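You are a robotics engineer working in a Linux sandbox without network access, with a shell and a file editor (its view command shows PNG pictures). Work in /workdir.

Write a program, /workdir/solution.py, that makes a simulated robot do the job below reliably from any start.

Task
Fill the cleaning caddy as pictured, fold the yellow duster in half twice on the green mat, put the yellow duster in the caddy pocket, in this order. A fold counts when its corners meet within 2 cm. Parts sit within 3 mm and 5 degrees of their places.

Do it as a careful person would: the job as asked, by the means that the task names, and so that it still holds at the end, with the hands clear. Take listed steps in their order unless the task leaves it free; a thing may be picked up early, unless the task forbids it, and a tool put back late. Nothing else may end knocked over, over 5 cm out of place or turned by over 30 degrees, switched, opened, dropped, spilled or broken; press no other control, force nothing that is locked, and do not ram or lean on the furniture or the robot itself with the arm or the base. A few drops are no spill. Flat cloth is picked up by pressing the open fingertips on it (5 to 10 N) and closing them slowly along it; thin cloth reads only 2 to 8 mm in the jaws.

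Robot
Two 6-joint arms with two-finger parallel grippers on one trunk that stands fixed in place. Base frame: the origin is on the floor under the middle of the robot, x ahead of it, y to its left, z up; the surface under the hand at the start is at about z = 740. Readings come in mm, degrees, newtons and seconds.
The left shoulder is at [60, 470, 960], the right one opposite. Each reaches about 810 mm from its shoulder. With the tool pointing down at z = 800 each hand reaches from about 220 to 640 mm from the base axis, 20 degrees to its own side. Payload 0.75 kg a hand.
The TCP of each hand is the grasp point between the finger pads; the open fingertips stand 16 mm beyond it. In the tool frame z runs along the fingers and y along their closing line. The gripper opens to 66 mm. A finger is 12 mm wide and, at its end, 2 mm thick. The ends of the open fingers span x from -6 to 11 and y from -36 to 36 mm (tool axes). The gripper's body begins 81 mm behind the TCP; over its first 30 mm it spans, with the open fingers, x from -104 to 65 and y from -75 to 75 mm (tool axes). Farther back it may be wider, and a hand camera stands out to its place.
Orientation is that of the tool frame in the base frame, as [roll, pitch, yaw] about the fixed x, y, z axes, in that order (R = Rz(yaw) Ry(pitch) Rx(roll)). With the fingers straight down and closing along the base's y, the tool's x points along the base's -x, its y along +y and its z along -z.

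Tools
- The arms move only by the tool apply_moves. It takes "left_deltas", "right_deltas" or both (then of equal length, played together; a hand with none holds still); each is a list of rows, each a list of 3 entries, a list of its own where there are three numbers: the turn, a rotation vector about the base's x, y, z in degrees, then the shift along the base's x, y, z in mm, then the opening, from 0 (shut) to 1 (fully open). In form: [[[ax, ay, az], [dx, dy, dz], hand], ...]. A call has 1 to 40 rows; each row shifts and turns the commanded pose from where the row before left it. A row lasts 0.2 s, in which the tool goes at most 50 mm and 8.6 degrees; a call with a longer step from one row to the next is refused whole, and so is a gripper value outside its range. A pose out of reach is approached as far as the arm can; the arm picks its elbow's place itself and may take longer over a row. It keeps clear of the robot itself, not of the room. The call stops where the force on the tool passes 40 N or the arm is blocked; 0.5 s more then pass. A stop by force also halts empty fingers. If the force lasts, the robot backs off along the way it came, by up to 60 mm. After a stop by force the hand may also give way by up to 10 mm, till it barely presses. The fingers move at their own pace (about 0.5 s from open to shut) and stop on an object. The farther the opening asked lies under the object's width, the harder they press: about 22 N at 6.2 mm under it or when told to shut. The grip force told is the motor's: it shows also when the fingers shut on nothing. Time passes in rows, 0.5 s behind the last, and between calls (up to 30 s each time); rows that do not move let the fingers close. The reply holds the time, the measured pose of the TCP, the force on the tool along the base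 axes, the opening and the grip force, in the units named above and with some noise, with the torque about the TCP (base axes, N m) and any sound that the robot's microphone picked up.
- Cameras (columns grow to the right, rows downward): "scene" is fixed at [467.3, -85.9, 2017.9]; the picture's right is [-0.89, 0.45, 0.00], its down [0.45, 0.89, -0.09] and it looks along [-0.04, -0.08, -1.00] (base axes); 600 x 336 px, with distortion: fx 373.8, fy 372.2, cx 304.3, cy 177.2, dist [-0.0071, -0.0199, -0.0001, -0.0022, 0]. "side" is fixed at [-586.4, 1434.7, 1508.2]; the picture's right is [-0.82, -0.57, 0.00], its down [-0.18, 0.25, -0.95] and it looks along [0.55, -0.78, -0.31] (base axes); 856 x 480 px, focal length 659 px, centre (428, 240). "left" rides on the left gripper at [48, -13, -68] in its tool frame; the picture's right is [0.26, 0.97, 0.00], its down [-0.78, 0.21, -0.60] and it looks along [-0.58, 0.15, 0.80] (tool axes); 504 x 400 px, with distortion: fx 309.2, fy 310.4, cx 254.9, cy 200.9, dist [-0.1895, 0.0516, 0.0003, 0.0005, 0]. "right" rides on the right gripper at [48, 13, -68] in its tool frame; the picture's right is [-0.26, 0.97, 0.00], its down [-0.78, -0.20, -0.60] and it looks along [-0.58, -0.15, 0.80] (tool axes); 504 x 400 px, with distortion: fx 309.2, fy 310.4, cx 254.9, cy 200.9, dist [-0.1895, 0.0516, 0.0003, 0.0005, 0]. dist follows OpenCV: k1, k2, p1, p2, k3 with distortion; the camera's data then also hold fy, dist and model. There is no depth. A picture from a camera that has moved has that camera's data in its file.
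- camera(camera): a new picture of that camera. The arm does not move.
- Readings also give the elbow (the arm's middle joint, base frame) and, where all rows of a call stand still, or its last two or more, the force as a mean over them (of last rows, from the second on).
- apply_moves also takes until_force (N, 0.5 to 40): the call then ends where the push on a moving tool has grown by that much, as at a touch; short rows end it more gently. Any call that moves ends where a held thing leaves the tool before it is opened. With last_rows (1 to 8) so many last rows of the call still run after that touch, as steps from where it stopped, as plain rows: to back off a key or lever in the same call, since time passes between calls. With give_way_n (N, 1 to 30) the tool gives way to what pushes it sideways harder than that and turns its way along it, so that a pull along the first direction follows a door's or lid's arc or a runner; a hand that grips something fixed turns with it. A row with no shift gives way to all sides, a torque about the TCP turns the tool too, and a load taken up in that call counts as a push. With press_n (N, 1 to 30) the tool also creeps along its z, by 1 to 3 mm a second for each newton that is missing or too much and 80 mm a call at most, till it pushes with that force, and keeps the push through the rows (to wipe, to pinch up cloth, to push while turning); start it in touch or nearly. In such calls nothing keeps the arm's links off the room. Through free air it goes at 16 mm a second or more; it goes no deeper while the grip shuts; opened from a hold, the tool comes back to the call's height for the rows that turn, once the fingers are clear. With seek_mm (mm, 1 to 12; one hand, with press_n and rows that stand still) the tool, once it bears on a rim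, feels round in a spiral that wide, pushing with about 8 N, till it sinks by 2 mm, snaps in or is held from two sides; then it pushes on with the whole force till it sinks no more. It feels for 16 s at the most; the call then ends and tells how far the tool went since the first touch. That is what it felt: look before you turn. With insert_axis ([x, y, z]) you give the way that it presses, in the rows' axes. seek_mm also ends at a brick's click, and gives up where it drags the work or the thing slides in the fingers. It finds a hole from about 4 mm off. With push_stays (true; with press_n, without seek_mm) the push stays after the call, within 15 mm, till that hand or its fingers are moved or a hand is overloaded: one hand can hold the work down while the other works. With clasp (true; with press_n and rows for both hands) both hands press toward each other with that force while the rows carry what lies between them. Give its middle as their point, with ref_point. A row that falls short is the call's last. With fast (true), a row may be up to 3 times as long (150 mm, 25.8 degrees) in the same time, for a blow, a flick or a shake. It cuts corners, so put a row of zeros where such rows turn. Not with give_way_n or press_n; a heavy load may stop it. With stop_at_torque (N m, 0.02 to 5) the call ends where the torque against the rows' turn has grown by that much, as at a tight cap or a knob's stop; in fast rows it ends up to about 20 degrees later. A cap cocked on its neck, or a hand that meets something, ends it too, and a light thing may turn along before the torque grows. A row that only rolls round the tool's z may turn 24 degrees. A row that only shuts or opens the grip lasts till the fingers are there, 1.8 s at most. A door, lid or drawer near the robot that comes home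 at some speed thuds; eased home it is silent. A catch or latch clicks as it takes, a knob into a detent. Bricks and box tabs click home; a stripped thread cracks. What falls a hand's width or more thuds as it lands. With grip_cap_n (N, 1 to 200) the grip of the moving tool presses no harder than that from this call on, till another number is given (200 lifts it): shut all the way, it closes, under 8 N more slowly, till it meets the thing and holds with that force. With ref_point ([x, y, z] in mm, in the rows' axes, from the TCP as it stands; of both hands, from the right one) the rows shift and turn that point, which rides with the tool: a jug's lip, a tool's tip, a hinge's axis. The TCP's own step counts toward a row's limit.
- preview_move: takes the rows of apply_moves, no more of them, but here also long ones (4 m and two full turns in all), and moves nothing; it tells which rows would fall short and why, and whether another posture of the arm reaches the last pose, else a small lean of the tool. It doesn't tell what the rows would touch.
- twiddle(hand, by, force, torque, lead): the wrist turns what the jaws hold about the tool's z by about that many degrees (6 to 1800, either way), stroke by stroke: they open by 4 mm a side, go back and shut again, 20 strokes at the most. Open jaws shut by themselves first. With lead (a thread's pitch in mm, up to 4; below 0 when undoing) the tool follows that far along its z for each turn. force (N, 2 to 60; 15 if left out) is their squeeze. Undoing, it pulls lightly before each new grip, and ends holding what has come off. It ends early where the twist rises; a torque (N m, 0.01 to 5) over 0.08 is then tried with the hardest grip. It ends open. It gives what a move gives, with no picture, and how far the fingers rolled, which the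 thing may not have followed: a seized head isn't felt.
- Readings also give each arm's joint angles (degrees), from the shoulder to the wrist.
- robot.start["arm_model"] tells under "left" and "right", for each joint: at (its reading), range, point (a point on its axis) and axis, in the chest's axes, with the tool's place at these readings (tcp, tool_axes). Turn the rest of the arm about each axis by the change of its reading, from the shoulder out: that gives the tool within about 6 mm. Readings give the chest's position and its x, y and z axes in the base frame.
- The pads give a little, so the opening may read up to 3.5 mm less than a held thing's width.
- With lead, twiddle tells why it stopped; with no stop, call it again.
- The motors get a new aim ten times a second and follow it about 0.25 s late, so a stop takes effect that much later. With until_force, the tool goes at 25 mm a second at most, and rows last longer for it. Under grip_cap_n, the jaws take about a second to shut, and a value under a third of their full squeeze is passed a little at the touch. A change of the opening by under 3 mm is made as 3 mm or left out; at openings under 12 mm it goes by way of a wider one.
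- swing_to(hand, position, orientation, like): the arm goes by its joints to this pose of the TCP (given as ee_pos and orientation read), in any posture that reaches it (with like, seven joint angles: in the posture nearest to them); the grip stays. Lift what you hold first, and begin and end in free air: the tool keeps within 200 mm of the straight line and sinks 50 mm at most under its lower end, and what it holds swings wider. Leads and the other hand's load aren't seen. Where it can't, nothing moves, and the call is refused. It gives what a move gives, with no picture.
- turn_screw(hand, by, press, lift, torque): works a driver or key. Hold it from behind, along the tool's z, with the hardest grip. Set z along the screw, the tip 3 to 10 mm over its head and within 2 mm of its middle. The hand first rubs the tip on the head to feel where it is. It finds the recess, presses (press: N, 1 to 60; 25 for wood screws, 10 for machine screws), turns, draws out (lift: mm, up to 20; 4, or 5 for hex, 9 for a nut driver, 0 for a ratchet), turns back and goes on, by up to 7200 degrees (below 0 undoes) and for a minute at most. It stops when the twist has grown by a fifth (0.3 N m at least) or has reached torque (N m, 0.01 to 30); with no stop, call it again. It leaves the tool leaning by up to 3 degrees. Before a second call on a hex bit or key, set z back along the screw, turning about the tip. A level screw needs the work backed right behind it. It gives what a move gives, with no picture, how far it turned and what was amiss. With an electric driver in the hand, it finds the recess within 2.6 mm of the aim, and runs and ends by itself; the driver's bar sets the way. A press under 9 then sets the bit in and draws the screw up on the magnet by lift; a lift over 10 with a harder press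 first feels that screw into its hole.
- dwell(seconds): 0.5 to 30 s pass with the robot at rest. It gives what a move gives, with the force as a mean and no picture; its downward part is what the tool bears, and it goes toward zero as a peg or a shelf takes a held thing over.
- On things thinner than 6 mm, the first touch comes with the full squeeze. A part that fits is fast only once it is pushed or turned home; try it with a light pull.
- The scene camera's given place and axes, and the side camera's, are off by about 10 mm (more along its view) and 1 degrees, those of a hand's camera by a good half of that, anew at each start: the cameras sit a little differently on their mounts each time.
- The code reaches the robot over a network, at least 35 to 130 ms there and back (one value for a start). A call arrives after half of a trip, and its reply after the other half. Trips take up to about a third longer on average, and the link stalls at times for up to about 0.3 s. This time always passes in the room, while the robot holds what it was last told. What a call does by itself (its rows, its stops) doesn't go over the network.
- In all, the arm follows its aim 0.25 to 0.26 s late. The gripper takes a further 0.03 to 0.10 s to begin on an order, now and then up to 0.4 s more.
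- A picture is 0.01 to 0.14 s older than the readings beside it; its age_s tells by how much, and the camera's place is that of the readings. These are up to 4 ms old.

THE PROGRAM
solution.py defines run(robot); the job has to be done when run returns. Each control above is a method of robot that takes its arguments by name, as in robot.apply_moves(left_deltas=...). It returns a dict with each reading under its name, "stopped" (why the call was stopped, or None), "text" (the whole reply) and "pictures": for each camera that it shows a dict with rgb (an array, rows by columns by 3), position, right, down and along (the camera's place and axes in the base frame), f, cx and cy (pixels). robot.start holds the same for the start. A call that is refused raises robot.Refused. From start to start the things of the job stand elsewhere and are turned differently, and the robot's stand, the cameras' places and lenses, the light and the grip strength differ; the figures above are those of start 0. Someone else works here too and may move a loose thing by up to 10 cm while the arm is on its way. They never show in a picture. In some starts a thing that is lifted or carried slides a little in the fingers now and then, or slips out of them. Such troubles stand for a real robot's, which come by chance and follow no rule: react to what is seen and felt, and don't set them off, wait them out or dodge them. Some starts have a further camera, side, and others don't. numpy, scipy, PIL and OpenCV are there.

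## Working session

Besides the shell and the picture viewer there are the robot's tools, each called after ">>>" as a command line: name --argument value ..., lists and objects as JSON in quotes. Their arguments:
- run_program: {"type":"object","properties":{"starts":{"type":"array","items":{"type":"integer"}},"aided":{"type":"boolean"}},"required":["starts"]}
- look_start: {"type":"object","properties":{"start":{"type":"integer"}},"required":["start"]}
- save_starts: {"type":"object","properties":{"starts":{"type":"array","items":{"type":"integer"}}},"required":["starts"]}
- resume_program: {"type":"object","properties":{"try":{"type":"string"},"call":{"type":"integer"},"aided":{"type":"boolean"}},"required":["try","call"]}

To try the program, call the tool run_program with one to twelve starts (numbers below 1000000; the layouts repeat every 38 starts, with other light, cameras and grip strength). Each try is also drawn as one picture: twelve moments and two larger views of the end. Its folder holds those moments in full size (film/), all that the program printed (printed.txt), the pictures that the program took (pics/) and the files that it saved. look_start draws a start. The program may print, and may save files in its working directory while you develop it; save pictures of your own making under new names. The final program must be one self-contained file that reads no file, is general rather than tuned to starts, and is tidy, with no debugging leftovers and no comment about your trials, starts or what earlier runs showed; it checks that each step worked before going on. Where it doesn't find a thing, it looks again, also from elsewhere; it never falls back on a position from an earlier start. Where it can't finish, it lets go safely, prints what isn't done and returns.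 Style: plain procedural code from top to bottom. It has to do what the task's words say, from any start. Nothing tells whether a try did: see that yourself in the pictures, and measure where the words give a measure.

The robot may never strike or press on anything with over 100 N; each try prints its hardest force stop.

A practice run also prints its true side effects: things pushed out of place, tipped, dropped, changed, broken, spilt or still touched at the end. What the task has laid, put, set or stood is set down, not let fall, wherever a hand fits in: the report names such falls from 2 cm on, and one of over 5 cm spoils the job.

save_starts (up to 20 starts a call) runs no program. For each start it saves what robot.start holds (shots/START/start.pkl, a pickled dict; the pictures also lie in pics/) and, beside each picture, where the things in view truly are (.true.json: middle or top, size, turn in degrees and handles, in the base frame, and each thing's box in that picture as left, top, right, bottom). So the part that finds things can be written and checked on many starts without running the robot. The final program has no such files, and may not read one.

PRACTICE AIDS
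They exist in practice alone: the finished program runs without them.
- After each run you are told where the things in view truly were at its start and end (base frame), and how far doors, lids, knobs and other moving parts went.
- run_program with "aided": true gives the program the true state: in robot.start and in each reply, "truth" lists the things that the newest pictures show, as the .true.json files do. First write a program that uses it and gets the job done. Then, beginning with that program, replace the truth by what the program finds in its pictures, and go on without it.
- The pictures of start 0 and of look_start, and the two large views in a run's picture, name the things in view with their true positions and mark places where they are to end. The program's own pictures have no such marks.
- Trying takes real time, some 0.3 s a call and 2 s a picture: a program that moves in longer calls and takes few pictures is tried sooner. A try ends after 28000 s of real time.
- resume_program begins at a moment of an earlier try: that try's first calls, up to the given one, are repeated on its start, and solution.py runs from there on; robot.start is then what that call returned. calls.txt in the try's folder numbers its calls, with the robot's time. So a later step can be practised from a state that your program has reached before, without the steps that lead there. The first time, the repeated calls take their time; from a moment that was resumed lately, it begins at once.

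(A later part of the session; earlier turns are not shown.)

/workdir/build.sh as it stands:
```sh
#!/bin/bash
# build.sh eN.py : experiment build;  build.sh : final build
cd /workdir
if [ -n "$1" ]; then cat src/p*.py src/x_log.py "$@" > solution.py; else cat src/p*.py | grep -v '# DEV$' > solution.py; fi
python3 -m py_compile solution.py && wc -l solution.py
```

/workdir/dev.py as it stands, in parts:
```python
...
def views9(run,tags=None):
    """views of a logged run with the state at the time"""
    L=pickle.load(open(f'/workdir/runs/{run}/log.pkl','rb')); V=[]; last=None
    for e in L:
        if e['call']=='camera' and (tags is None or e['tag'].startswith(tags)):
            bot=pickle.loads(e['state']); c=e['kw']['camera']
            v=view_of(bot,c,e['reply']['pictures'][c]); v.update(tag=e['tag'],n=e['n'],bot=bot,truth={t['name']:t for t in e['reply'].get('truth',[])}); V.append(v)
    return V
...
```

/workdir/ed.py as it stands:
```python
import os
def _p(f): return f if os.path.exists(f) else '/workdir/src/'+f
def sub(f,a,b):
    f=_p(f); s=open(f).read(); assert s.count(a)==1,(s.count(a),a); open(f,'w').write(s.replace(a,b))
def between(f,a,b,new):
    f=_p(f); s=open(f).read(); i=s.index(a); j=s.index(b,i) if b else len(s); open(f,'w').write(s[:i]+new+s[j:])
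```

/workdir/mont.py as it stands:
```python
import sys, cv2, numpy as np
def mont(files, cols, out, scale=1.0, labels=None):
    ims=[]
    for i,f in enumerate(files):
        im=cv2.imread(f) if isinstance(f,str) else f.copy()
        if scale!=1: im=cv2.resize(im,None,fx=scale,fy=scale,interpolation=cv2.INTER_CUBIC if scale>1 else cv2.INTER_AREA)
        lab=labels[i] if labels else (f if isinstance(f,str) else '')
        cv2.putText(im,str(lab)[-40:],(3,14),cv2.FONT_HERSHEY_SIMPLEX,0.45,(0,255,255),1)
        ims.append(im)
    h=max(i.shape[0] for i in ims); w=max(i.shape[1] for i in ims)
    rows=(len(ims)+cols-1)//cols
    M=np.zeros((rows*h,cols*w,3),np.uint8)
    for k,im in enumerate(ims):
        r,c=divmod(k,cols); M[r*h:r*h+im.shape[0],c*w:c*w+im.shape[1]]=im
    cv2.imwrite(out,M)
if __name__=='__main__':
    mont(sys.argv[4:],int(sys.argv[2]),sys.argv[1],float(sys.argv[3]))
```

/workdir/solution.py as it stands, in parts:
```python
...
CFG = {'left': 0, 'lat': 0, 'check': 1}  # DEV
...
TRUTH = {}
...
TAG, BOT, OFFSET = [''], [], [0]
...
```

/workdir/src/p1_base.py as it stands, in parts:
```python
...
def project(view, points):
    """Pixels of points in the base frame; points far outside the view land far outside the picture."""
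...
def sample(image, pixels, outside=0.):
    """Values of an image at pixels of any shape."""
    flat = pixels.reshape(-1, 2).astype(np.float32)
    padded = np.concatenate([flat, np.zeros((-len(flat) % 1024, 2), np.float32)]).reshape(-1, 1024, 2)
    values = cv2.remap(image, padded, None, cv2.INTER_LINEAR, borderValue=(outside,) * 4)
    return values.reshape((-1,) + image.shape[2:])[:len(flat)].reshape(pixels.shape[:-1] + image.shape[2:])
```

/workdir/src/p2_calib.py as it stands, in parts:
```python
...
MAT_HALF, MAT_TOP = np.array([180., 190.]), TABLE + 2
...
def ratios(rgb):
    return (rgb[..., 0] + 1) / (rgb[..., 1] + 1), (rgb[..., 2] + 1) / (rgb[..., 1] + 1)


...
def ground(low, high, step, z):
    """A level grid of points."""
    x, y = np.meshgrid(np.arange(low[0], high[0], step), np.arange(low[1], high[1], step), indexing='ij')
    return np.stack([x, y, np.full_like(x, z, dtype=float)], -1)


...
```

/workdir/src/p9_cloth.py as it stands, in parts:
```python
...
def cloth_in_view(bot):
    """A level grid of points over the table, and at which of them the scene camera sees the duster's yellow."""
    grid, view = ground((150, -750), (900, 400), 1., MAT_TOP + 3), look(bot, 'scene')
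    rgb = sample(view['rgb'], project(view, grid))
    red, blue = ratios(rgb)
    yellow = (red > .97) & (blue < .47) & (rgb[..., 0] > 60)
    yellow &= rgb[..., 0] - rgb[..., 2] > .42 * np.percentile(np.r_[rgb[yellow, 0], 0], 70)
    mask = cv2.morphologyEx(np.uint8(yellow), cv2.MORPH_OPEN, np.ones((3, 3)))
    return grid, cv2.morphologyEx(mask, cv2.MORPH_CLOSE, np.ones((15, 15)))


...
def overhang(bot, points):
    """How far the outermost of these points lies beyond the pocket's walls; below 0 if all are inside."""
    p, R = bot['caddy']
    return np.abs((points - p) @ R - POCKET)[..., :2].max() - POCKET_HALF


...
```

```bash
cd /workdir; grep -n "def ratios" -A8 src/p*.py; grep -n "def is_duster" -A6 src/p*.py; cat > t_yel.py <<'EOF'
from dev import *
import glob,os
ims=[]
for run in sorted(glob.glob('runs/063_*'))+sorted(glob.glob('runs/064_*'))[:6]:
    run=os.path.basename(run)
    V=[v for v in views9(run,'yellow') if v['camera']=='scene']
    if not V: continue
    for v in (V[0],V[-1]):
        grid=ground((150,-750),(900,400),1.,MAT_TOP+3)
        rgb=sample(v['rgb'],project(v,grid)); red,blue=ratios(rgb)
        out=[]
        for lim in (9,1.65,1.55):
            yellow=(red>.97)&(red<lim)&(blue<.47)&(rgb[...,0]>60)
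            yellow&=rgb[...,0]-rgb[...,2]>.42*np.percentile(np.r_[rgb[yellow,0],0],70)
            m=cv2.morphologyEx(cv2.morphologyEx(np.uint8(yellow),cv2.MORPH_OPEN,np.ones((3,3))),cv2.MORPH_CLOSE,np.ones((15,15)))
            c=max(cv2.findContours(m,cv2.RETR_EXTERNAL,cv2.CHAIN_APPROX_NONE)[0],key=cv2.contourArea)
            o=grid[c[:,0,1],c[:,0,0]]
            mm=np.zeros_like(m); cv2.drawContours(mm,[c],0,1,-1)
            out.append('%.3f oh %.0f'%(cv2.contourArea(c)/282**2, overhang(v['bot'],o)))
            if lim==9: pc=np.percentile(red[mm>0],[1,50,99])
        print(run,out,pc)
EOF
python3 t_yel.py
```

```text
src/p2_calib.py:9:def ratios(rgb):
src/p2_calib.py-10-    return (rgb[..., 0] + 1) / (rgb[..., 1] + 1), (rgb[..., 2] + 1) / (rgb[..., 1] + 1)
src/p2_calib.py-11-
src/p2_calib.py-12-
src/p2_calib.py-13-def is_mat(rgb):
src/p2_calib.py-14-    red, blue = ratios(rgb)
src/p2_calib.py-15-    return (red > .35) & (red < .8) & (blue > .5) & (blue < .9) & (rgb[..., 1] > 35)
src/p2_calib.py-16-
src/p2_calib.py-17-
src/p2_calib.py:18:def is_duster(rgb):
src/p2_calib.py-19-    red, blue = ratios(rgb)
src/p2_calib.py-20-    return (red > 1.05) & (red < 1.6) & (blue < .42) & (rgb[..., 0] > 60)
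src/p2_calib.py-21-
src/p2_calib.py-22-
src/p2_calib.py-23-def is_wood(rgb):
src/p2_calib.py-24-    red, blue = ratios(rgb)
063_start1012 ['0.767 oh 476', '0.767 oh 476', '0.767 oh 476'] [1.1  1.28 1.41]
063_start1012 ['0.251 oh -4', '0.251 oh -4', '0.251 oh -4'] [1.23 1.26 1.38]
063_start1013 ['0.744 oh 381', '0.744 oh 381', '0.744 oh 381'] [1.14 1.34 1.48]
063_start1013 ['0.239 oh -3', '0.239 oh -3', '0.239 oh -3'] [1.28 1.33 1.5 ]
063_start1014 ['0.771 oh 516', '0.771 oh 516', '0.771 oh 516'] [1.11 1.28 1.41]
063_start1014 ['0.236 oh -12', '0.236 oh -12', '0.236 oh -12'] [1.23 1.27 1.4 ]
063_start1015 ['0.761 oh 442', '0.761 oh 442', '0.761 oh 442'] [1.14 1.34 1.49]
063_start1015 ['0.285 oh 10', '0.257 oh 5', '0.257 oh 5'] [1.26 1.33 2.05]
063_start1016 ['0.623 oh 504', '0.623 oh 504', '0.623 oh 504'] [1.06 1.25 1.34]
063_start1016 ['0.251 oh -17', '0.251 oh -17', '0.251 oh -17'] [1.22 1.25 1.35]
063_start1017 ['0.749 oh 371', '0.749 oh 371', '0.749 oh 371'] [1.09 1.28 1.4 ]
063_start1017 ['0.266 oh 2', '0.266 oh 2', '0.266 oh 2'] [1.23 1.27 1.37]
063_start1018 ['0.778 oh 402', '0.778 oh 402', '0.778 oh 402'] [1.09 1.28 1.39]
063_start1018 ['0.258 oh -8', '0.258 oh -8', '0.258 oh -8'] [1.24 1.27 1.37]
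063_start1020 ['0.752 oh 449', '0.752 oh 449', '0.752 oh 449'] [1.09 1.28 1.42]
063_start1020 ['0.240 oh -10', '0.240 oh -10', '0.240 oh -10'] [1.23 1.27 1.4 ]
063_start1021 ['0.821 oh 444', '0.821 oh 444', '0.821 oh 444'] [1.06 1.22 1.34]
063_start1021 ['0.251 oh -16', '0.251 oh -16', '0.252 oh -16'] [1.19 1.22 1.32]
063_start1022 ['0.772 oh 437', '0.772 oh 437', '0.772 oh 437'] [1.12 1.3  1.45]
063_start1022 ['0.259 oh -8', '0.259 oh -8', '0.259 oh -8'] [1.27 1.3  1.42]
063_start1023 ['0.759 oh 447', '0.759 oh 447', '0.759 oh 447'] [1.08 1.23 1.36]
063_start1023 ['0.239 oh -16', '0.239 oh -16', '0.239 oh -16'] [1.19 1.22 1.35]
064_start1 ['0.724 oh 344', '0.724 oh 344', '0.724 oh 344'] [1.11 1.31 1.43]
064_start1 ['0.276 oh 8', '0.276 oh 8', '0.276 oh 8'] [1.28 1.31 1.44]
064_start154 ['0.743 oh 425', '0.743 oh 425', '0.743 oh 425'] [1.12 1.31 1.45]
064_start154 ['0.255 oh 2', '0.255 oh 2', '0.255 oh 2'] [1.27 1.29 1.43]
064_start155 ['0.776 oh 454', '0.776 oh 454', '0.776 oh 454'] [1.11 1.27 1.39]
064_start155 ['0.255 oh 0', '0.255 oh 0', '0.255 oh 0'] [1.24 1.26 1.4 ]
064_start162 ['0.758 oh 383', '0.758 oh 383', '0.758 oh 383'] [1.08 1.25 1.36]
064_start162 ['0.252 oh -12', '0.252 oh -12', '0.252 oh -12'] [1.21 1.24 1.38]
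064_start168 ['0.821 oh 419', '0.821 oh 419', '0.821 oh 419'] [1.1  1.28 1.41]
064_start168 ['0.270 oh 19', '0.270 oh 19', '0.270 oh 19'] [1.23 1.27 1.42]
064_start170 ['0.714 oh 351', '0.714 oh 351', '0.714 oh 351'] [1.14 1.3  1.45]
064_start170 ['0.249 oh 5', '0.249 oh 5', '0.249 oh 5'] [1.25 1.29 1.41]
```

```bash
cd /workdir; cat src/p6_plan.py src/p7_find.py
```

```text
# ---------------------------------------------------------------- choosing how to hold a part

PAD = np.array([2.5, 0., 0.])
ROOM_TO_GRIP, ROOM_TO_LET_GO, MIN_STRAIN, LAST_RESORT = 18., 8., .6, 12.
CLOTH_TOP, CLOTH_COST = MAT_TOP + 2, 1.5


def obstacles(bot, but=None):
    parts = [s for name, where in bot['parts'].items() if name != but for s in part_solids(name, *where)]
    return furniture(bot) + caddy_solids(bot['caddy']) + parts


@cache
def grips_on(name):
    """Ways to hold a part: the tool's pose in the part's frame, the width between the pads, and a cost.

    A box is best held near the end that faces the hand's camera. Taken askew, it turns as the pads close.
    A part at the end of the arm's reach is taken with the very fingertips.
    """
    part, found = PARTS[name], []
    length, width = part['size'][:2] if 'size' in part else (0, part['width'])
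    best = min(0, 25 - length / 2)
    sides = [(0, width, offset, abs(offset - best) / 12) for offset in {best, 0, min(0, 14 - length / 2), -best}]
    sides += [(0, width, min(0, 14 - length / 2) - short, extra) for short, extra in ((8, 3.5), (13, LAST_RESORT))]
    if 'size' in part:
        sides += [(skew, width, best, abs(skew) / 4) for skew in (-35, -20, 20, 35)]
        sides += [(90, length, 0, 1)] * (length < FULL_OPENING - 10)
    for towards, width, offset, extra in sides:
        for tilt in (-30, -15, 0, 10, 20, 30, 40, 46, 51, 55, 59, 64, 90) if extra < LAST_RESORT else (55, 59, 64):
            for height in part['hold']:
                R = tool_frame(towards, tilt)
                p = np.array([offset, 0, height]) - R @ PAD
                if distance_to(part_solids(name, np.zeros(3), np.eye(3)), p + BODY['right'] @ R.T).min() > 7:
                    found.append({'at': (p, R), 'width': width, 'cost': extra + (tilt / 35) ** 2 + (tilt < 0) + height / 80,
                                  'gap': min(width + ROOM_TO_GRIP + abs(wrap(towards, 90)) / 2, FULL_OPENING)})
    return sorted(found, key=lambda grip: grip['cost'])


def spins_of(name):
    """The turns about its own axis that leave a part as it is."""
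    return [(np.zeros(3), rot_z(angle)) for angle in range(0, 360, 180 if 'size' in PARTS[name] else 15)]


def strain(hand, p, R):
    """A cost for the posture at a pose and just above it; infinite where the arm can't take them."""
    room = min(joint_room(hand, p, R), joint_room(hand, p + 30 * UP, R) + 2)
    if room < 2:
        return np.inf
    q = inverse(hand, p, R)
    return 8 / room + (q[3] / 70) ** 2 + (q[5] / 170) ** 2


def crowding(hand, p, R, gap, solids):
    """A cost for how near the hand passes to things on its way straight down to a pose."""
    points = np.concatenate([finger_points(gap), BODY[hand]]) @ R.T
    near = [s for s in solids if distance_to([s], p) < 280]
    free = distance_to(near, np.array([raised(hand, p, R, p[2] + rise)[0] + points for rise in (0, 25, 55)])).min()
    return np.inf if free < 1.5 else 8 / min(free, 20) - .4


def best_reach(hand, name, where, at, gap, solids):
    """The lowest cost of holding a part at a pose, with the tool at a pose in its frame; and the tool's pose for that."""
    poses = [compose(compose(where, spin), at) for spin in spins_of(name)]
    best = (np.inf, None)
    for cost, i in sorted((strain(hand, *candidate), i) for i, candidate in enumerate(poses)):
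        if cost >= best[0]:
            break
        cost += crowding(hand, *poses[i], gap, solids)
        if cost < best[0]:
            best = (cost, poses[i])
    return best


def plan_carry(bot, hand, name, start, ends, known):
    """The cheapest way for a hand to carry a part to one of these (cost, pose) ends: cost, grip, tool's pose, end.

    The costs of letting go at the ends are kept in a dict, for other calls with the same hand and ends.
    """
    solids, best = obstacles(bot, name), (np.inf, None, None, None)
    for i, grip in enumerate(grips_on(name)):
        if grip['cost'] + ends[0][0] + MIN_STRAIN >= best[0]:
            break
        cost, tool = best_reach(hand, name, start, grip['at'], grip['gap'], solids)
        for j, (extra, end) in enumerate(ends):
            so_far = grip['cost'] + cost + extra
            if so_far < best[0] and (i, j) not in known:
                known[i, j] = best_reach(hand, name, end, grip['at'], grip['width'] + ROOM_TO_LET_GO, solids)[0]
            if so_far < best[0] and so_far + known[i, j] < best[0]:
                best = (so_far + known[i, j], grip, tool, end)
    return best


def find_ground(bot, view):
    """Points between the arms, each with its height and the radius of the even surface around it."""
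    grid = ground(bot['mat'][:2] - [215, 400], bot['mat'][:2] + [180, 400], 4., MAT_TOP)
    rgb, radius = sample(view['rgb'], project(view, grid)), np.zeros(grid.shape[:2])
    on_mat = np.max(np.abs((grid - at_height(bot['mat'], 0)) @ rot_z(bot['mat'][2]))[..., :2] - MAT_HALF, -1) < 0
    cloth = cv2.morphologyEx(np.uint8(is_duster(rgb)), cv2.MORPH_CLOSE, np.ones((7, 7))) > 0
    for z, even in ((TABLE, ~on_mat & ~cloth), (MAT_TOP, on_mat & ~cloth), (CLOTH_TOP, cloth)):
        grid[even, 2] = z
        radius += 4 * cv2.distanceTransform(np.pad(np.uint8(even), 1), cv2.DIST_L2, 5)[1:-1, 1:-1]
    bot['ground'] = grid[::3, ::3].reshape(-1, 3), radius[::3, ::3].ravel()


def meeting_places(bot, name, lying):
    """Free poses for a part within both arms' reach, each with the cost of taking it on from there to its hole."""
    part, (points, radius) = PARTS[name], bot['ground']
    size = height_of(part) / 2 if lying else max(part['foot'])
    free = distance_to(obstacles(bot, name)[1:], points + 20 * UP) - size
    far = np.max([norm((points - SHOULDER[hand])[:, :2]) for hand in HANDS], 0)
    rank = np.where((radius > size + 7) & (free > 35), np.maximum(far, 570) - np.minimum(free, 90), np.inf)
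    rank += CLOTH_COST * 50 * (points[:, 2] > MAT_TOP)
    ends, known = [], {}
    while len(ends) < 8 and np.isfinite(rank.min()):
        p = points[rank.argmin()]
        rank[norm(points - p) < 45] = np.inf
        for angle in (0, 45, 90, 135) if 'size' in part or lying else [0]:
            R = rot_z(angle + 150) @ rot_y(90) @ rot_z(90) if lying else rot_z(angle)
            where = (p + UP * lift_of(name, R) - R[:, 2] * [1, 1, 0] * height_of(part) / 2, R)
            cost = plan_carry(bot, 'right', name, where, [(0, seat(bot['caddy'], name))], known)[0]
            ends.append((min(cost, 30) + CLOTH_COST * (p[2] > MAT_TOP), where))
    return sorted(ends, key=lambda end: end[0])


# ---------------------------------------------------------------- looking for things

def middle_of(name, where):
    return where[0] + where[1][:, 2] * height_of(PARTS[name]) / 2


def is_standing(where):
    return where[1][2, 2] > .7


def other_parts(bot, name):
    return [s for other, where in bot['parts'].items() if other != name for s in part_solids(other, *where)]


def travel(bot, hand, goal, solids, gap=None, rest=0):
    """Take a hand to a pose by a free way, set its opening on the way, and let it rest for some rows."""
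    path = route(bot, hand, *goal, solids)
    follow(bot, {hand: path + path[-1:] * rest}, None if gap is None else {hand: [min(gap / FULL_OPENING, 1)]})


def make_way(bot, hand, solids):
    """Park the other hand, unless it is parked."""
    other = HANDS[hand == 'left']
    if norm(pose(bot, other)[0] - parking_pose(other)[0]) > 50:
        park(bot, [other], solids)


def inspect(bot, hand, target, R, distance, solids, blockers=()):
    """A picture of a target, with the tool turned about like R, from a pose that is safe and has it in sight."""
    options = sorted((abs(lean) / 15 + abs(swing) / 25 + 6 * (farther - 1), lean, swing, farther)
                     for lean in range(-48, 49, 12) for swing in range(-60, 61, 20) for farther in (1, 1.2, 1.45, 1.8))
    best = (-np.inf, None)
    for _, lean, swing, farther in options:
        p, turned = viewpoint(hand, target, distance * farther, rot_z(swing) @ R @ rot_y(lean))
        eye = p + turned @ CAMERA_AT[hand]
        if joint_room(hand, p, turned) > 3 and unit(eye - target)[2] > .55:
            sight = np.linspace(target - 15 * UP, eye, 20)[2:]
            free = clearance(hand, p, turned, FULL_OPENING, solids)
            merit = min(free, distance_to(blockers, sight).min() + 5) if free > 10 else -np.inf
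            best = max(best, (merit, (p, turned)), key=lambda option: option[0])
            if merit > 20:
                break
    if best[1] is None:
        raise Trouble('there is no place to look from')
    make_way(bot, hand, solids)
    travel(bot, hand, best[1], solids, gap=FULL_OPENING, rest=2)
    return look(bot, hand)


def facing(hand, target, tilt=0., roll=0.):
    return tool_frame(heading(target - SHOULDER[hand]), tilt, roll)


def on_ground(bot, points):
    """These points at the height of what lies under them: the table, the mat, the duster or the caddy."""
    known = bot['ground'][0]
    distance, nearest = cKDTree(known[:, :2]).query(points[:, :2])
    z = np.where(distance < 15, known[nearest, 2], TABLE)
    local = ((points - bot['caddy'][0]) @ bot['caddy'][1])[:, :2]
    z[np.all(np.abs(local) < CADDY_HALF, 1)] = TABLE + CADDY_HEIGHT
    z[np.all(np.abs(local - POCKET[:2]) < POCKET_HALF, 1)] = TABLE + CADDY_HEIGHT + POCKET[2]
    return np.c_[points[:, :2], z]


def resting_poses(bot, name, where):
    """How a part can rest near a rough pose, each with the spread for a fit: on the ground, or seated or cocked in its hole."""
    (p, R), part, middle, home = where, PARTS[name], middle_of(name, where), seat(bot['caddy'], name)
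    found = [(at_height(p, on_ground(bot, middle[None])[0, 2] + lift_of(name, R)), R,
              [8, 8, .5, .7, .7, 10 * ('size' in part)] if is_standing(where) else [8, 8, 1.5, 2, 2, 10])]
    if norm((middle - home[0])[:2]) < 40:
        found.append((*home, [2, 2, 2, 1, 1, 1]))
        for lean, towards in product((6, 12, 20), range(0, 360, 90 if 'size' in part else 45)):
            sunk = norm(rot_z(towards)[:2, 0] * part['foot']) * np.sin(np.radians(lean))
            found.append((home[0] + (HOLE_DEPTH - sunk) * UP, home[1] @ rot_z(towards) @ rot_y(lean) @ rot_z(-towards), [3] * 6))
    return found


def pin_down(bot, name, views, where):
    """How well pictures bear out a part at rest near a rough pose, from 0 to 1, and its exact pose."""
    blockers, best = other_parts(bot, name) + caddy_solids(bot['caddy']), (-1, None)
    for p, R, spread in resting_poses(bot, name, where):
        p, R, in_sight, share = fit_part(name, views, p, R, blockers, spread)
        score = part_score(name, views, p[None], R)[0]
        say('   pin', name, p, 'n %d share %.2f score %.2f' % (in_sight, share, score), truth_off(bot, name, middle_of(name, (p, R))))  # DEV
        best = max(best, (share * (in_sight > 20 and score > .15), (p, R)), key=lambda fit: fit[0])
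    return best


def seek_part(bot, name, views, low, high, turns):
    """Search pictures for a part in an area, and note its pose if it is there."""
    score, p, R = search_part(name, views, on_ground(bot, ground(low, high, 5., 0).reshape(-1, 3)), turns)
    share, where = pin_down(bot, name, views, (p, R)) if score > .15 else (0, None)
    if share > .55:
        bot['parts'][name] = where
    return share > .55


def survey(bot):
    """Look over the left part of the table, from more and more places, until all parts are found."""
    solids, views = unexplored(bot), []
    low, high = bot['mat'][:2] + [-260, -200], bot['mat'][:2] + [400, 660]
    for spots in (((-110, 400), (-110, 230), (30, 270), (190, 300), (170, 420), (20, 420)),
                  ((240, 280), (50, 150), (-100, 60), (50, 530))):
        for spot in spots:
            target = at_height(bot['mat'][:2] + spot, TABLE + 40)
            views.append(inspect(bot, 'left', target, facing('left', target), 330, solids))
        for name in PARTS:
            if name not in bot['parts']:
                seek_part(bot, name, views, low, high, standing_turns(name))
        if len(bot['parts']) == len(PARTS):
            return


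def find_again(bot, name):
    """Look for a part, standing or lying, all over the table, beginning where it was last."""
    last = bot['last seen'].get(name, bot['mat'] + [0, 300, 0])
    spots = ground((330, -720), (700, 560), 140., TABLE + 20).reshape(-1, 3)
    spots = [at_height(last, TABLE + 20)] + sorted(spots, key=lambda spot: norm((spot - last)[:2]))
    solids = obstacles(bot) + unexplored(bot)
    for spot in spots:
        hand = HANDS[int(spot[1] < -40)]
        try:
            views = [inspect(bot, hand, spot, facing(hand, spot, 0, roll), 300, solids) for roll in (-40, 40)]
        except Trouble:
            continue
        for turns in (standing_turns(name) + lying_turns(name), standing_turns(name)):
            if seek_part(bot, name, views, spot[:2] - 150, spot[:2] + 150, turns):
                return
    raise DeadEnd(f'the {name} cannot be found')


def note_caddy(bot, caddy):
    bot['caddy'] = caddy
    bot['parts'].update({name: seat(caddy, name) for name in bot['filled']})


def find_caddy(bot):
    """Find the caddy in the scene camera's picture, and with an empty right hand take a closer look."""
    park(bot, HANDS, unexplored(bot))
    scene = look(bot, 'scene')
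    score, caddy = search_caddy(scene, bot['filled'])
    if score < .3:
        raise Trouble('the caddy cannot be found')
    caddy = fit_caddy([scene], caddy, bot['filled'], reaches=(3, 2))[:2]
    say('caddy score %.2f' % score, caddy[0], truth_off(bot, 'cleaning caddy', caddy[0]))  # DEV
    if not bot['right']['holds']:
        target = caddy[0] + caddy[1] @ [0, 95, 0]
        views = [inspect(bot, 'right', target, facing('right', target, 10, roll), 250, unexplored(bot)) for roll in (-50, 50)]
        blockers = [s for name in bot['filled'] for s in part_solids(name, *seat(caddy, name))]
        *caddy, in_sight, share = fit_caddy(views, caddy, bot['filled'], blockers)
        say('caddy', caddy[0], in_sight, share, truth_off(bot, 'cleaning caddy', caddy[0]))  # DEV
    note_caddy(bot, tuple(caddy))


def check_caddy(bot, view):
    """Update the caddy's pose from the right hand's picture; false if that shows the caddy to be elsewhere."""
    name, best = bot['right']['holds'], (0, None)
    blockers = other_parts(bot, name) + (part_solids(name, *compose(pose(bot, 'right'), bot['right']['held'])) if name else [])
    for reaches in ((6, 4, 3, 2), (16, 11, 7, 4, 3, 2)):
        p, R, in_sight, share = fit_caddy([view], bot['caddy'], bot['filled'], blockers, (3, 3, .7, .1, .1, .7), reaches)
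        say('   caddy', p - bot['caddy'][0], 'n %d share %.2f' % (in_sight, share))  # DEV
        if in_sight < 25:
            return True
        best = max(best, (share, (p, R)), key=lambda fit: fit[0])
        if share > .8:
            break
    if best[0] > .55:
        note_caddy(bot, best[1])
    return best[0] > .55


def look_ahead(bot, hand):
    """A picture of the middle of the table, from a hand's own side."""
    target = np.array([470., -SENSE[hand] * 60, TABLE])
    view = inspect(bot, hand, target, facing(hand, target), 420, unexplored(bot))
    park(bot, [hand], unexplored(bot))
    return view


def get_bearings(bot):
    """Calibrate the arms and the cameras, and find the mat, the leaflet, the caddy and the parts."""
    bot.update({'leaflet': behind_mat(np.array([400., 0, 0])), 'parts': {}, 'filled': [], 'last seen': {}})
    park(bot, HANDS, unexplored(bot))
    TAG[0] = 'scene'  # DEV
    scene = look(bot, 'scene')
    bot['mat'] = find_mat([scene])
    if bot['mat'] is None:
        bot['mat'] = find_mat([scene] + [look_ahead(bot, hand) for hand in HANDS])
    if bot['mat'] is None:
        raise Trouble('the mat cannot be found')
    bot['leaflet'], views = behind_mat(bot['mat']), []
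    TAG[0] = 'mat'  # DEV
    for hand in HANDS:
        target = at_height(bot['mat'], MAT_TOP) + [-30, -SENSE[hand] * 50, 0]
        for p, R in most_varied(hand, viewpoints(hand, target, (300, 460), unexplored(bot), .75), 10):
            views.append(look_from(bot, hand, p, R, unexplored(bot)))
        park(bot, [hand], unexplored(bot))
    balance_colours(bot, views + [scene])
    misfit = calibrate(bot, views, bot['mat'])
    if np.median(misfit) > 1:
        raise Trouble("the hands' pictures of the mat don't agree")
    align_scene_camera(bot, scene)
    find_ground(bot, scene)
    bot['leaflet'] = fit_leaflet(views + [scene], fit_leaflet([scene], behind_mat(bot['mat'])))
    say('cal %.2f' % np.median(misfit), bot['mat'], 'leaflet', bot['leaflet'][0])  # DEV
    TAG[0] = 'caddy'  # DEV
    find_caddy(bot)
    TAG[0] = 'survey'  # DEV
    survey(bot)
    return True
```

```bash
cd /workdir; cat src/p8_handle.py
```

```text
# ---------------------------------------------------------------- handling the parts

# Stages on the way into a hole: the share of the lean that is left and the low edge's offset, both along
# the foot's x and y, and that edge's height over the rim.
ROUND_ENTRY = [((0, 1), (0, -3), 6), ((0, 1), (0, -3), -7), ((0, 1), (0, 1.5), -9), ((0, .4), (0, .5), -11), ((0, 0), (0, 0), -13)]
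BOX_ENTRY = [((1, 1), (-4.5, -4), 6), ((1, 1), (-4.5, -4), -7), ((1, 1), (-3, 1), -8.5), ((1, .4), (-1, .5), -10),
             ((1, 0), (2, 0), -11), ((.3, 0), (2, 0), -12), ((0, 0), (0, 0), -13)]


def above(bot, hand, tool, gap):
    """The nearest pose over this one at which the hand and its load are well clear of everything."""
    for rise in range(30, 200, 15):
        higher = raised(hand, *tool, tool[0][2] + rise)
        if clearance(hand, *higher, gap, obstacles(bot), bot[hand]['load']) > 22:
            break
    return higher


def withdraw(bot, hand):
    """Lift a hand, gently and straight up at first."""
    here = pose(bot, hand)
    first, last = raised(hand, *here, here[0][2] + 24), above(bot, hand, here, bot[hand]['gap'])
    follow(bot, {hand: line(hand, here, first, 6) + line(hand, first, last, 16) + [inverse(hand, *last)] * 2})


def note_hold(bot, hand, name, held):
    """Note a part's pose in the hand; its load includes room for the part to slide down."""
    points = held[0] + part_points(name) @ held[1].T
    bot[hand].update(holds=name, held=held, load=np.concatenate([points, points - 12 * pose(bot, hand)[1][2]]))


def note_release(bot, hand):
    bot['last seen'][bot[hand]['holds']] = pose(bot, hand)[0]
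    bot[hand].update(holds=None, load=())


def is_gripping(arm):
    return arm['gap'] > max(arm['width'] - 22, 4) and arm['squeeze'] > 2


def in_tool_frame(view):
    return {**view, 'p': view['mount'][0], 'R': view['mount'][1], 'open': np.ones_like(view['rgb'][..., 0])}


def marks_on(name, view, held):
    """A gripped part's exact pose in the hand, and the points on its edges that a picture shows, with their directions.

    A soft part is flattened between the pads.
    """
    part, view = PARTS[name], in_tool_frame(view)
    scale = np.array([1, (view['gap'] + 2) / part['width'] if 'soft' in part else 1, 1])
    points, along = part_edges(part, (view['p'] - held[0]) @ held[1] / scale)
    points, along = held[0] + points * scale @ held[1].T, unit(along * scale) @ held[1].T
    shown = ~meets_fingers(view['p'], points - view['p'], view['gap'], 0)
    points, along = points[shown], along[shown]
    change = fit_pose([view], lambda eye: (points, along), np.zeros(3), np.eye(3), np.array([.6, 1.2, .5, .6, .3, .6]), (8, 5, 3))[:2]
    points, along, held = change[0] + points @ change[1].T, along @ change[1].T, compose(change, held)
    pixels, _, good, _ = measure_edges(view, points, along, 5, ())
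    points = view['p'] + unit(rays(view, pixels) @ view['R'].T) * norm(points - view['p'])[:, None]
    return held, ((points[good] - held[0]) @ held[1], along[good] @ held[1])


def mark_hold(bot, hand):
    held, bot[hand]['marks'] = marks_on(bot[hand]['holds'], look(bot, hand), bot[hand]['held'])
    say('   marks', len(bot[hand]['marks'][0]), held[0] - bot[hand]['held'][0], turn_of(held[1] @ bot[hand]['held'][1].T))  # DEV
    note_hold(bot, hand, bot[hand]['holds'], held)


def fit_hold(marks, views, held, sunk=0.):
    """How well pictures bear out a part in the hand, from 0 to 1, and its pose there.

    It can slide between the pads and swing about them. So much of its foot is hidden.
    """
    centre, shown, best = invert(held)[0], marks[0][:, 2] > sunk - 3, (0, held)
    edges, views = (marks[0][shown] - centre, marks[1][shown]), [in_tool_frame(view) for view in views]
    guesses = [(0, 0, 4), (0, 0, 9), (0, 0, 16)] + [(slide, 0, 12) for slide in (-4, 4, -8, -13, -20, -28, -37, -47)]
    guesses += product((0, -4, 4, -8, -13, -20, -30), (-5, 5, -11, 11, -20, 20, -32, 32), [12])
    for count, (slide, swing, reach) in enumerate(guesses):
        R = rot_y(swing) @ held[1]
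        reaches = [reach] + [r for r in (11, 7, 4, 3, 2) if r < reach]
        p, R, _, share = fit_pose(views, lambda eye: edges, R[:, 2] * slide, R, np.array([3, .3, 3, .3, 4, .3]), reaches)
        foot = p - R @ centre
        best = max(best, (share - min(.006 * norm(foot - held[0]), .08), (foot, R)), key=lambda fit: fit[0])
        if best[0] > (.85 if count < 11 else .75):
            break
    return best


def check_hold(bot, hand, views, sunk=0.):
    """Update how the part sits in the hand: from all these pictures if they agree, else from the last."""
    arm = bot[hand]
    if not is_gripping(arm):
        raise Trouble(f'the {arm["holds"]} is not in the hand')
    share, held = fit_hold(arm['marks'], views[-1:], arm['held'], sunk)
    if len(views) > 1:
        joint = fit_hold(arm['marks'], views, arm['held'], sunk)
        share, held = joint if joint[0] > share - .08 else (share, held)
    say('   held', arm['holds'], 'gap %.1f' % arm['gap'], held[0] - arm['held'][0], turn_of(held[1] @ arm['held'][1].T), 'share %.2f' % share)  # DEV
    if share > .45:
        note_hold(bot, hand, arm['holds'], held)


def centred(name, held):
    """A part's pose once the pads have pushed it into the middle and squared it up with themselves."""
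    p, R = held
    axis = unit(R[:, 2] * [1, 0, 1])
    across = np.array([0., 1., 0.])
    square = np.c_[np.cross(across, axis), across, axis]
    turns = [square @ rot_z(angle) for angle in (0, 90, 180, 270)]
    R_new = max(turns, key=lambda t: np.trace(t.T @ R)) if 'size' in PARTS[name] else square
    height = -p @ R[:, 2]
    return (p + R[:, 2] * height) * [1, 0, 1] - axis * height, R_new


def look_closely(bot, hand, name, R):
    """Bring a part's pose up to date from a near picture; it may have been moved a little, or be gone."""
    old = bot['parts'][name]
    middle = middle_of(name, old)
    view = inspect(bot, hand, middle, R, 175, obstacles(bot), other_parts(bot, name))
    share, bot['parts'][name] = pin_down(bot, name, [view], old)
    if share < .7 and not seek_part(bot, name, [view], middle[:2] - 130, middle[:2] + 130,
                                    standing_turns(name) if is_standing(old) else lying_turns(name)) and share < .5:
        bot['last seen'][name] = middle
        del bot['parts'][name]
    if name not in bot['parts'] or norm(middle_of(name, bot['parts'][name]) - middle) > 25:
        raise Trouble(f'the {name} is not where it was')


def is_still_there(bot, hand, name):
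    """A last glance before the fingers go down around a part."""
    old = bot['parts'][name]
    p, R, in_sight, share = fit_part(name, [look(bot, hand)], *old, other_parts(bot, name), [4, 4, 1, 1, 1, 3], (12, 8, 5, 3))
    say('   glance', p - old[0], 'n %d share %.2f' % (in_sight, share))  # DEV
    return share > .45 and norm(p - old[0]) < 6


def pick_up(bot, hand, name, grip, tool):
    """Take a part with this grip, from about this pose of the tool."""
    TAG[0] = 'pick ' + name  # DEV
    for _ in range(2):
        look_closely(bot, hand, name, tool[1])
        tool = best_reach(hand, name, bot['parts'][name], grip['at'], grip['gap'], obstacles(bot, name))[1]
        if tool is None:
            raise Trouble(f'the {name} has to be taken in another way')
        travel(bot, hand, above(bot, hand, tool, grip['gap']), obstacles(bot), gap=grip['gap'])
        if is_still_there(bot, hand, name):
            break
    near = raised(hand, *tool, tool[0][2] + 24)
    follow(bot, {hand: line(hand, pose(bot, hand), near, 16) + line(hand, near, tool, 6)})
    say('   first', pose(bot, hand)[0] - tool[0])  # DEV
    settle(bot, hand, *tool, 3)
    say('   grip', hand, name, 'tilt %.0f' % np.degrees(np.arccos(-tool[1][2, 2])), grip['at'][0], 'off', pose(bot, hand)[0] - tool[0])  # DEV
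    bot[hand]['width'] = grip['width']
    set_grip(bot, hand, grip['width'], 3)
    set_grip(bot, hand, 0, 2)
    note_hold(bot, hand, name, centred(name, compose(invert(pose(bot, hand)), bot['parts'].pop(name))))
    if not is_gripping(bot[hand]):
        raise Trouble(f'the fingers missed the {name}')
    mark_hold(bot, hand)
    withdraw(bot, hand)


def tool_for(bot, hand, where):
    """The tool's best pose for having the held part at a pose, or None."""
    arm, end = bot[hand], (where[0] + 4 * UP, where[1])
    return best_reach(hand, arm['holds'], end, invert(arm['held']), arm['width'] + ROOM_TO_LET_GO, obstacles(bot))[1]


def aligned(bot, hand, where):
    """The tool's pose, turned as little as can be, for having the held part at a pose."""
    M = where[1].T @ pose(bot, hand)[1] @ bot[hand]['held'][1]
    angle = np.degrees(np.arctan2(M[1, 0] - M[0, 1], M[0, 0] + M[1, 1]))
    spin = rot_z(180 * np.round(angle / 180) if 'size' in PARTS[bot[hand]['holds']] else angle)
    return compose((where[0], where[1] @ spin), invert(bot[hand]['held']))


def carry_over(bot, hand, where):
    """Carry the held part to well above a pose, and see that it still sits fit to go there; gives the picture."""
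    for _ in range(3):
        tool = tool_for(bot, hand, where)
        if tool is None:
            break
        travel(bot, hand, above(bot, hand, tool, bot[hand]['gap']), obstacles(bot), rest=2)
        view = look(bot, hand)
        check_hold(bot, hand, [view])
        p, R = aligned(bot, hand, (where[0] + 4 * UP, where[1]))
        cost = strain(hand, p, R) + crowding(hand, p, R, bot[hand]['gap'] + ROOM_TO_LET_GO, obstacles(bot))
        if norm((p - tool[0])[:2]) < 12 and cost < np.inf:
            return view
    raise Trouble(f'the {bot[hand]["holds"]} cannot be put there as it is held')


def hover(bot, hand, where, height):
    """Lower the held part to some height over a pose, and take a picture there."""
    path = line(hand, pose(bot, hand), aligned(bot, hand, (where[0] + height * UP, where[1])), 10)
    follow(bot, {hand: path + path[-1:] * 2})
    return look(bot, hand)


def let_go(bot, hand, where, room):
    arm, name = bot[hand], bot[hand]['holds']
    note_release(bot, hand)
    bot['parts'][name] = where
    arm['grip'] = (arm['gap'] - 3) / FULL_OPENING
    set_grip(bot, hand, room + (arm['width'] if 'soft' in PARTS[name] else arm['gap'] + 1), 3)
    withdraw(bot, hand)


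def set_down(bot, hand, where):
    TAG[0] = 'set ' + bot[hand]['holds']  # DEV
    views = [carry_over(bot, hand, where), hover(bot, hand, where, 18)]
    check_hold(bot, hand, views)
    p, R = aligned(bot, hand, where)
    follow(bot, {hand: line(hand, pose(bot, hand), (p + 6 * UP, R), 5) + line(hand, (p + 6 * UP, R), (p - UP, R), 2)})
    say('   set', where[0], 'off', pose(bot, hand)[0] - p, bot[hand]['force'])  # DEV
    let_go(bot, hand, where, ROOM_TO_GRIP)


def way_in(bot, rim, wish):
    """Poses of the right tool that ease its part into a hole, from an upright pose at the rim.

    It comes down leaning, if it can towards a wished side, till the low edge or corner of its foot bears in the
    hole; it slides on till that meets the wall, and straightens up.
    """
    arm, best = bot['right'], (-np.inf, None)
    part, solids = PARTS[arm['holds']], other_parts(bot, arm['holds'])
    points = arm['held'][0] + part_points(arm['holds']) @ arm['held'][1].T
    slopes = np.degrees(np.arcsin(np.minimum(np.array([6., 3.7]) / part['foot'], [.19, .28])))
    sides = list(product((-1, 1), repeat=2)) if 'size' in part else [rot_z(angle)[:2, 0] for angle in range(0, 360, 30)]
    for side, steepness in product(sides, (1, .75, .55)):
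        frame, signs = (rim[1], np.array(side)) if 'size' in part else (rim[1] @ rot_z(heading(side) - 90), np.array([0, 1]))
        low, poses = np.r_[signs * part['foot'], 0], []
        for shares, ahead, up in BOX_ENTRY if 'size' in part else ROUND_ENTRY:
            pitch, roll = signs * slopes * shares * steepness
            lean = frame @ rot_y(pitch) @ turn([-roll, 0, 0])
            foot = rim[0] + frame @ (low + np.r_[signs * ahead, up]) - lean @ low
            poses.append(compose((foot, lean @ frame.T @ rim[1]), invert(arm['held'])))
        free = min(clearance('right', *tool, arm['gap'], solids, points) for tool in poses[:4])
        towards_camera = unit(frame @ low) @ poses[-1][1][:, 0]
        merit = min(free, 8) + min(joint_room('right', *poses[0]), 5) + 10 * steepness + unit(frame @ np.r_[signs, 0]) @ wish
        merit += 2 * towards_camera if 'size' in part else -abs(towards_camera)
        best = max(best, (merit, poses), key=lambda option: option[0])
    return best[1]


def enter(bot, offset):
    """Try to get the right hand's part down into its hole, aiming off by an offset; tells whether it went in."""
    arm, home = bot['right'], seat(bot['caddy'], bot['right']['holds'])
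    p, R = aligned(bot, 'right', home)
    over, *below = way_in(bot, compose((p + HOLE_DEPTH * UP + offset, R), arm['held']), -2 * offset)
    move(bot, 'right', *over, 4)
    bias = np.clip((pose(bot, 'right')[0] - over[0]) * .5, -1.5, 1.5)
    log = [pose(bot, 'right')[0] - over[0]]  # DEV
    for goal, turned in below:
        move(bot, 'right', goal - bias, turned, 2)
        log.append(np.r_[pose(bot, 'right')[0] - goal, arm['force'][2]][2:])  # DEV
        if pose(bot, 'right')[0][2] - goal[2] > 6:
            say('   STUCK', offset[:2], *log)  # DEV
            return False
    say('   IN', offset[:2], *log)  # DEV
    fingertips = np.min(finger_points(arm['gap']) @ R[2])
    move(bot, 'right', at_height((p + offset + pose(bot, 'right')[0]) / 2, max(p[2] - 2, home[0][2] + HOLE_DEPTH + 1 - fingertips)), R, 3)
    say('   down', pose(bot, 'right')[0] - p, arm['force'])  # DEV
    check_hold(bot, 'right', [look(bot, 'right')], HOLE_DEPTH + 3)
    return is_seated(compose(pose(bot, 'right'), arm['held']), home, 7)


def is_seated(where, home, within):
    norm(where[0] - home[0]) < 50 and say('   seated?', where[0] - home[0], 'tilt %.1f' % np.degrees(np.arccos(min(1, where[1][:, 2] @ home[1][:, 2]))))  # DEV
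    return norm(where[0] - home[0]) < within and where[1][:, 2] @ home[1][:, 2] > np.cos(np.radians(4))


def is_in_its_hole(bot, name):
    """Look at a part's hole, if need be from two more sides."""
    home, blockers = seat(bot['caddy'], name), other_parts(bot, name) + caddy_solids(bot['caddy'])
    target = middle_of(name, home) + 15 * UP
    for roll in (None, -50, 50):
        view = look(bot, 'right') if roll is None else inspect(
            bot, 'right', target, facing('right', target, 0, roll), 190, obstacles(bot), other_parts(bot, name))
        p, R, in_sight, share = fit_part(name, [view], *home, blockers, [2, 2, 2, 1, 1, 1], (10, 7, 4, 2))
        say('   check', name, 'n %d share %.2f' % (in_sight, share))  # DEV
        if in_sight > 20 and share > .55 and is_seated((p, R), home, 6):
            return True
    return False


def insert(bot):
    """Put the right hand's part into its hole, with new pictures for each try."""
    name = bot['right']['holds']
    TAG[0] = 'insert ' + name  # DEV
    for attempt in range(8):
        views = [carry_over(bot, 'right', seat(bot['caddy'], name))]
        if not check_caddy(bot, views[0]) and attempt % 3 == 0 or attempt == 4:
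            find_caddy(bot)
            continue
        views.append(hover(bot, 'right', seat(bot['caddy'], name), HOLE_DEPTH + 13))
        check_hold(bot, 'right', views)
        check_caddy(bot, views[1])
        if enter(bot, rot_z(137 * attempt)[:, 0] * 1.2 * (attempt > 0)):
            let_go(bot, 'right', seat(bot['caddy'], name), ROOM_TO_LET_GO)
            say('   END', name, truth_of(name))  # DEV
            if not is_in_its_hole(bot, name):
                del bot['parts'][name]
                raise Trouble(f'the {name} is not in its hole')
            return
        withdraw(bot, 'right')
    raise Trouble(f'the {name} does not go into its hole')


def advance(bot, name):
    """Take a part to its hole, or if the right hand can't do that well, to a place from which it can; tells if it is in."""
    if name not in bot['parts']:
        find_again(bot, name)
    start = bot['parts'][name]
    if is_seated(start, seat(bot['caddy'], name), 4):
        return True
    cost, grip, tool, _ = plan_carry(bot, 'right', name, start, [(0, seat(bot['caddy'], name))], {})
    hand, end = 'right', None
    for lying in (False, True):
        if cost > (1e3 if lying else 5):
            ends = meeting_places(bot, name, lying)
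            for carrier in HANDS if ends else ():
                plan = plan_carry(bot, carrier, name, start, ends, {})
                if plan[0] + 1 < cost:
                    hand, (cost, grip, tool, end) = carrier, plan
    if grip is None:
        bot['last seen'][name] = middle_of(name, start)
        find_again(bot, name)
        raise DeadEnd(f'there is no way to take the {name}')
    pick_up(bot, hand, name, grip, tool)
    if end is None:
        insert(bot)
    else:
        set_down(bot, hand, end)
    return end is None


def put_aside(bot, hand):
    """Set a part down on a free place: upright if its hold allows, else lying."""
    for lying in (False, True):
        for _, where in meeting_places(bot, bot[hand]['holds'], lying):
            if tool_for(bot, hand, where):
                make_way(bot, hand, obstacles(bot))
                return set_down(bot, hand, where)
    raise Trouble(f'there is no place for the {bot[hand]["holds"]}')


def empty_hands(bot):
    """After a mishap: lift the hands clear, and set down what they still hold."""
    for hand in HANDS:
        if bot[hand]['holds'] and not is_gripping(bot[hand]):
            note_release(bot, hand)
        if bot[hand]['holds']:
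            check_hold(bot, hand, [look(bot, hand)])
        else:
            set_grip(bot, hand, max(bot[hand]['gap'], bot[hand]['width']) + ROOM_TO_LET_GO)
        if clearance(hand, *pose(bot, hand), bot[hand]['gap'], obstacles(bot) + unexplored(bot), bot[hand]['load']) < 10:
            withdraw(bot, hand)
        if bot[hand]['holds']:
            put_aside(bot, hand)
    return True


def fill_caddy(bot):
    """Get the parts into their holes; one that can't be had at its turn is tried again at the end."""
    for name in [*PARTS] * 2:
        name in bot['filled'] or say('==', name)  # DEV
        if name not in bot['filled']:
            if persist(lambda: advance(bot, name), lambda: empty_hands(bot), 9):
                bot['filled'].append(name)
            elif not persist(lambda: empty_hands(bot), lambda: None, 3):
                return
```

```bash
cd /workdir; cat > /tmp/ed1.py <<'EOF'
from ed import *
f='src/p9_cloth.py'
sub(f,"yellow = (red > .97) & (blue < .47) & (rgb[..., 0] > 60)","yellow = (red > .97) & (red < 1.65) & (blue < .47) & (rgb[..., 0] > 60)")
EOF
PYTHONPATH=. python3 /tmp/ed1.py; ./build.sh; python3 -m pyflakes solution.py 2>&1 | head; cat > t_static.py <<'EOF'
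import ast,builtins,collections,re,symtable
src=open('/workdir/solution.py').read(); t=ast.parse(src)
top=collections.Counter()
for n in t.body:
    if isinstance(n,(ast.FunctionDef,ast.ClassDef)): top[n.name]+=1
    elif isinstance(n,ast.Assign):
        for x in ast.walk(n.targets[0]):
            if isinstance(x,ast.Name): top[x.id]+=1
    elif isinstance(n,(ast.Import,ast.ImportFrom)):
        for a in n.names: top[(a.asname or a.name).split('.')[0]]+=1
print('dups',[k for k,v in top.items() if v>1])
used=collections.Counter(x.id for x in ast.walk(t) if isinstance(x,ast.Name) and isinstance(x.ctx,ast.Load))
print('unused top',[k for k in top if not used[k]])
def walk(st):
    for s in st.get_symbols():
        if s.is_global() and s.is_referenced() and s.get_name() not in top and not hasattr(builtins,s.get_name()): print('undefined',st.get_name(),s.get_name())
    for c in st.get_children(): walk(c)
walk(symtable.symtable(src,'s','exec'))
for f in ast.walk(t):
    if isinstance(f,ast.FunctionDef):
        st={x.id for x in ast.walk(f) if isinstance(x,ast.Name) and isinstance(x.ctx,ast.Store)}|{a.arg for a in f.args.args}
        ld={x.id for x in ast.walk(f) if isinstance(x,ast.Name) and isinstance(x.ctx,ast.Load)}
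        u=st-ld-{'_'}
        if u: print('unused local',f.name,u)
        sh=st&{k for k in top}
        if sh: print('shadows',f.name,sh)
print('long',[i+1 for i,l in enumerate(src.split('\n')) if len(l)>135])
print('debug',re.findall(r'\b(say|TAG|BOT|TRUTH|CFG|DEV|truth\w*)\b',src))
EOF
python3 t_static.py
```

```text
2027 solution.py
python3.13: No module named pyflakes
dups []
unused top ['run']
undefined top hand
shadows astray {'lead'}
shadows settle {'lead'}
shadows travel {'rest'}
unused local find_caddy {'in_sight', 'share'}
unused local is_still_there {'in_sight', 'R'}
unused local plan_halving {'cost'}
long [1570]
debug []
```

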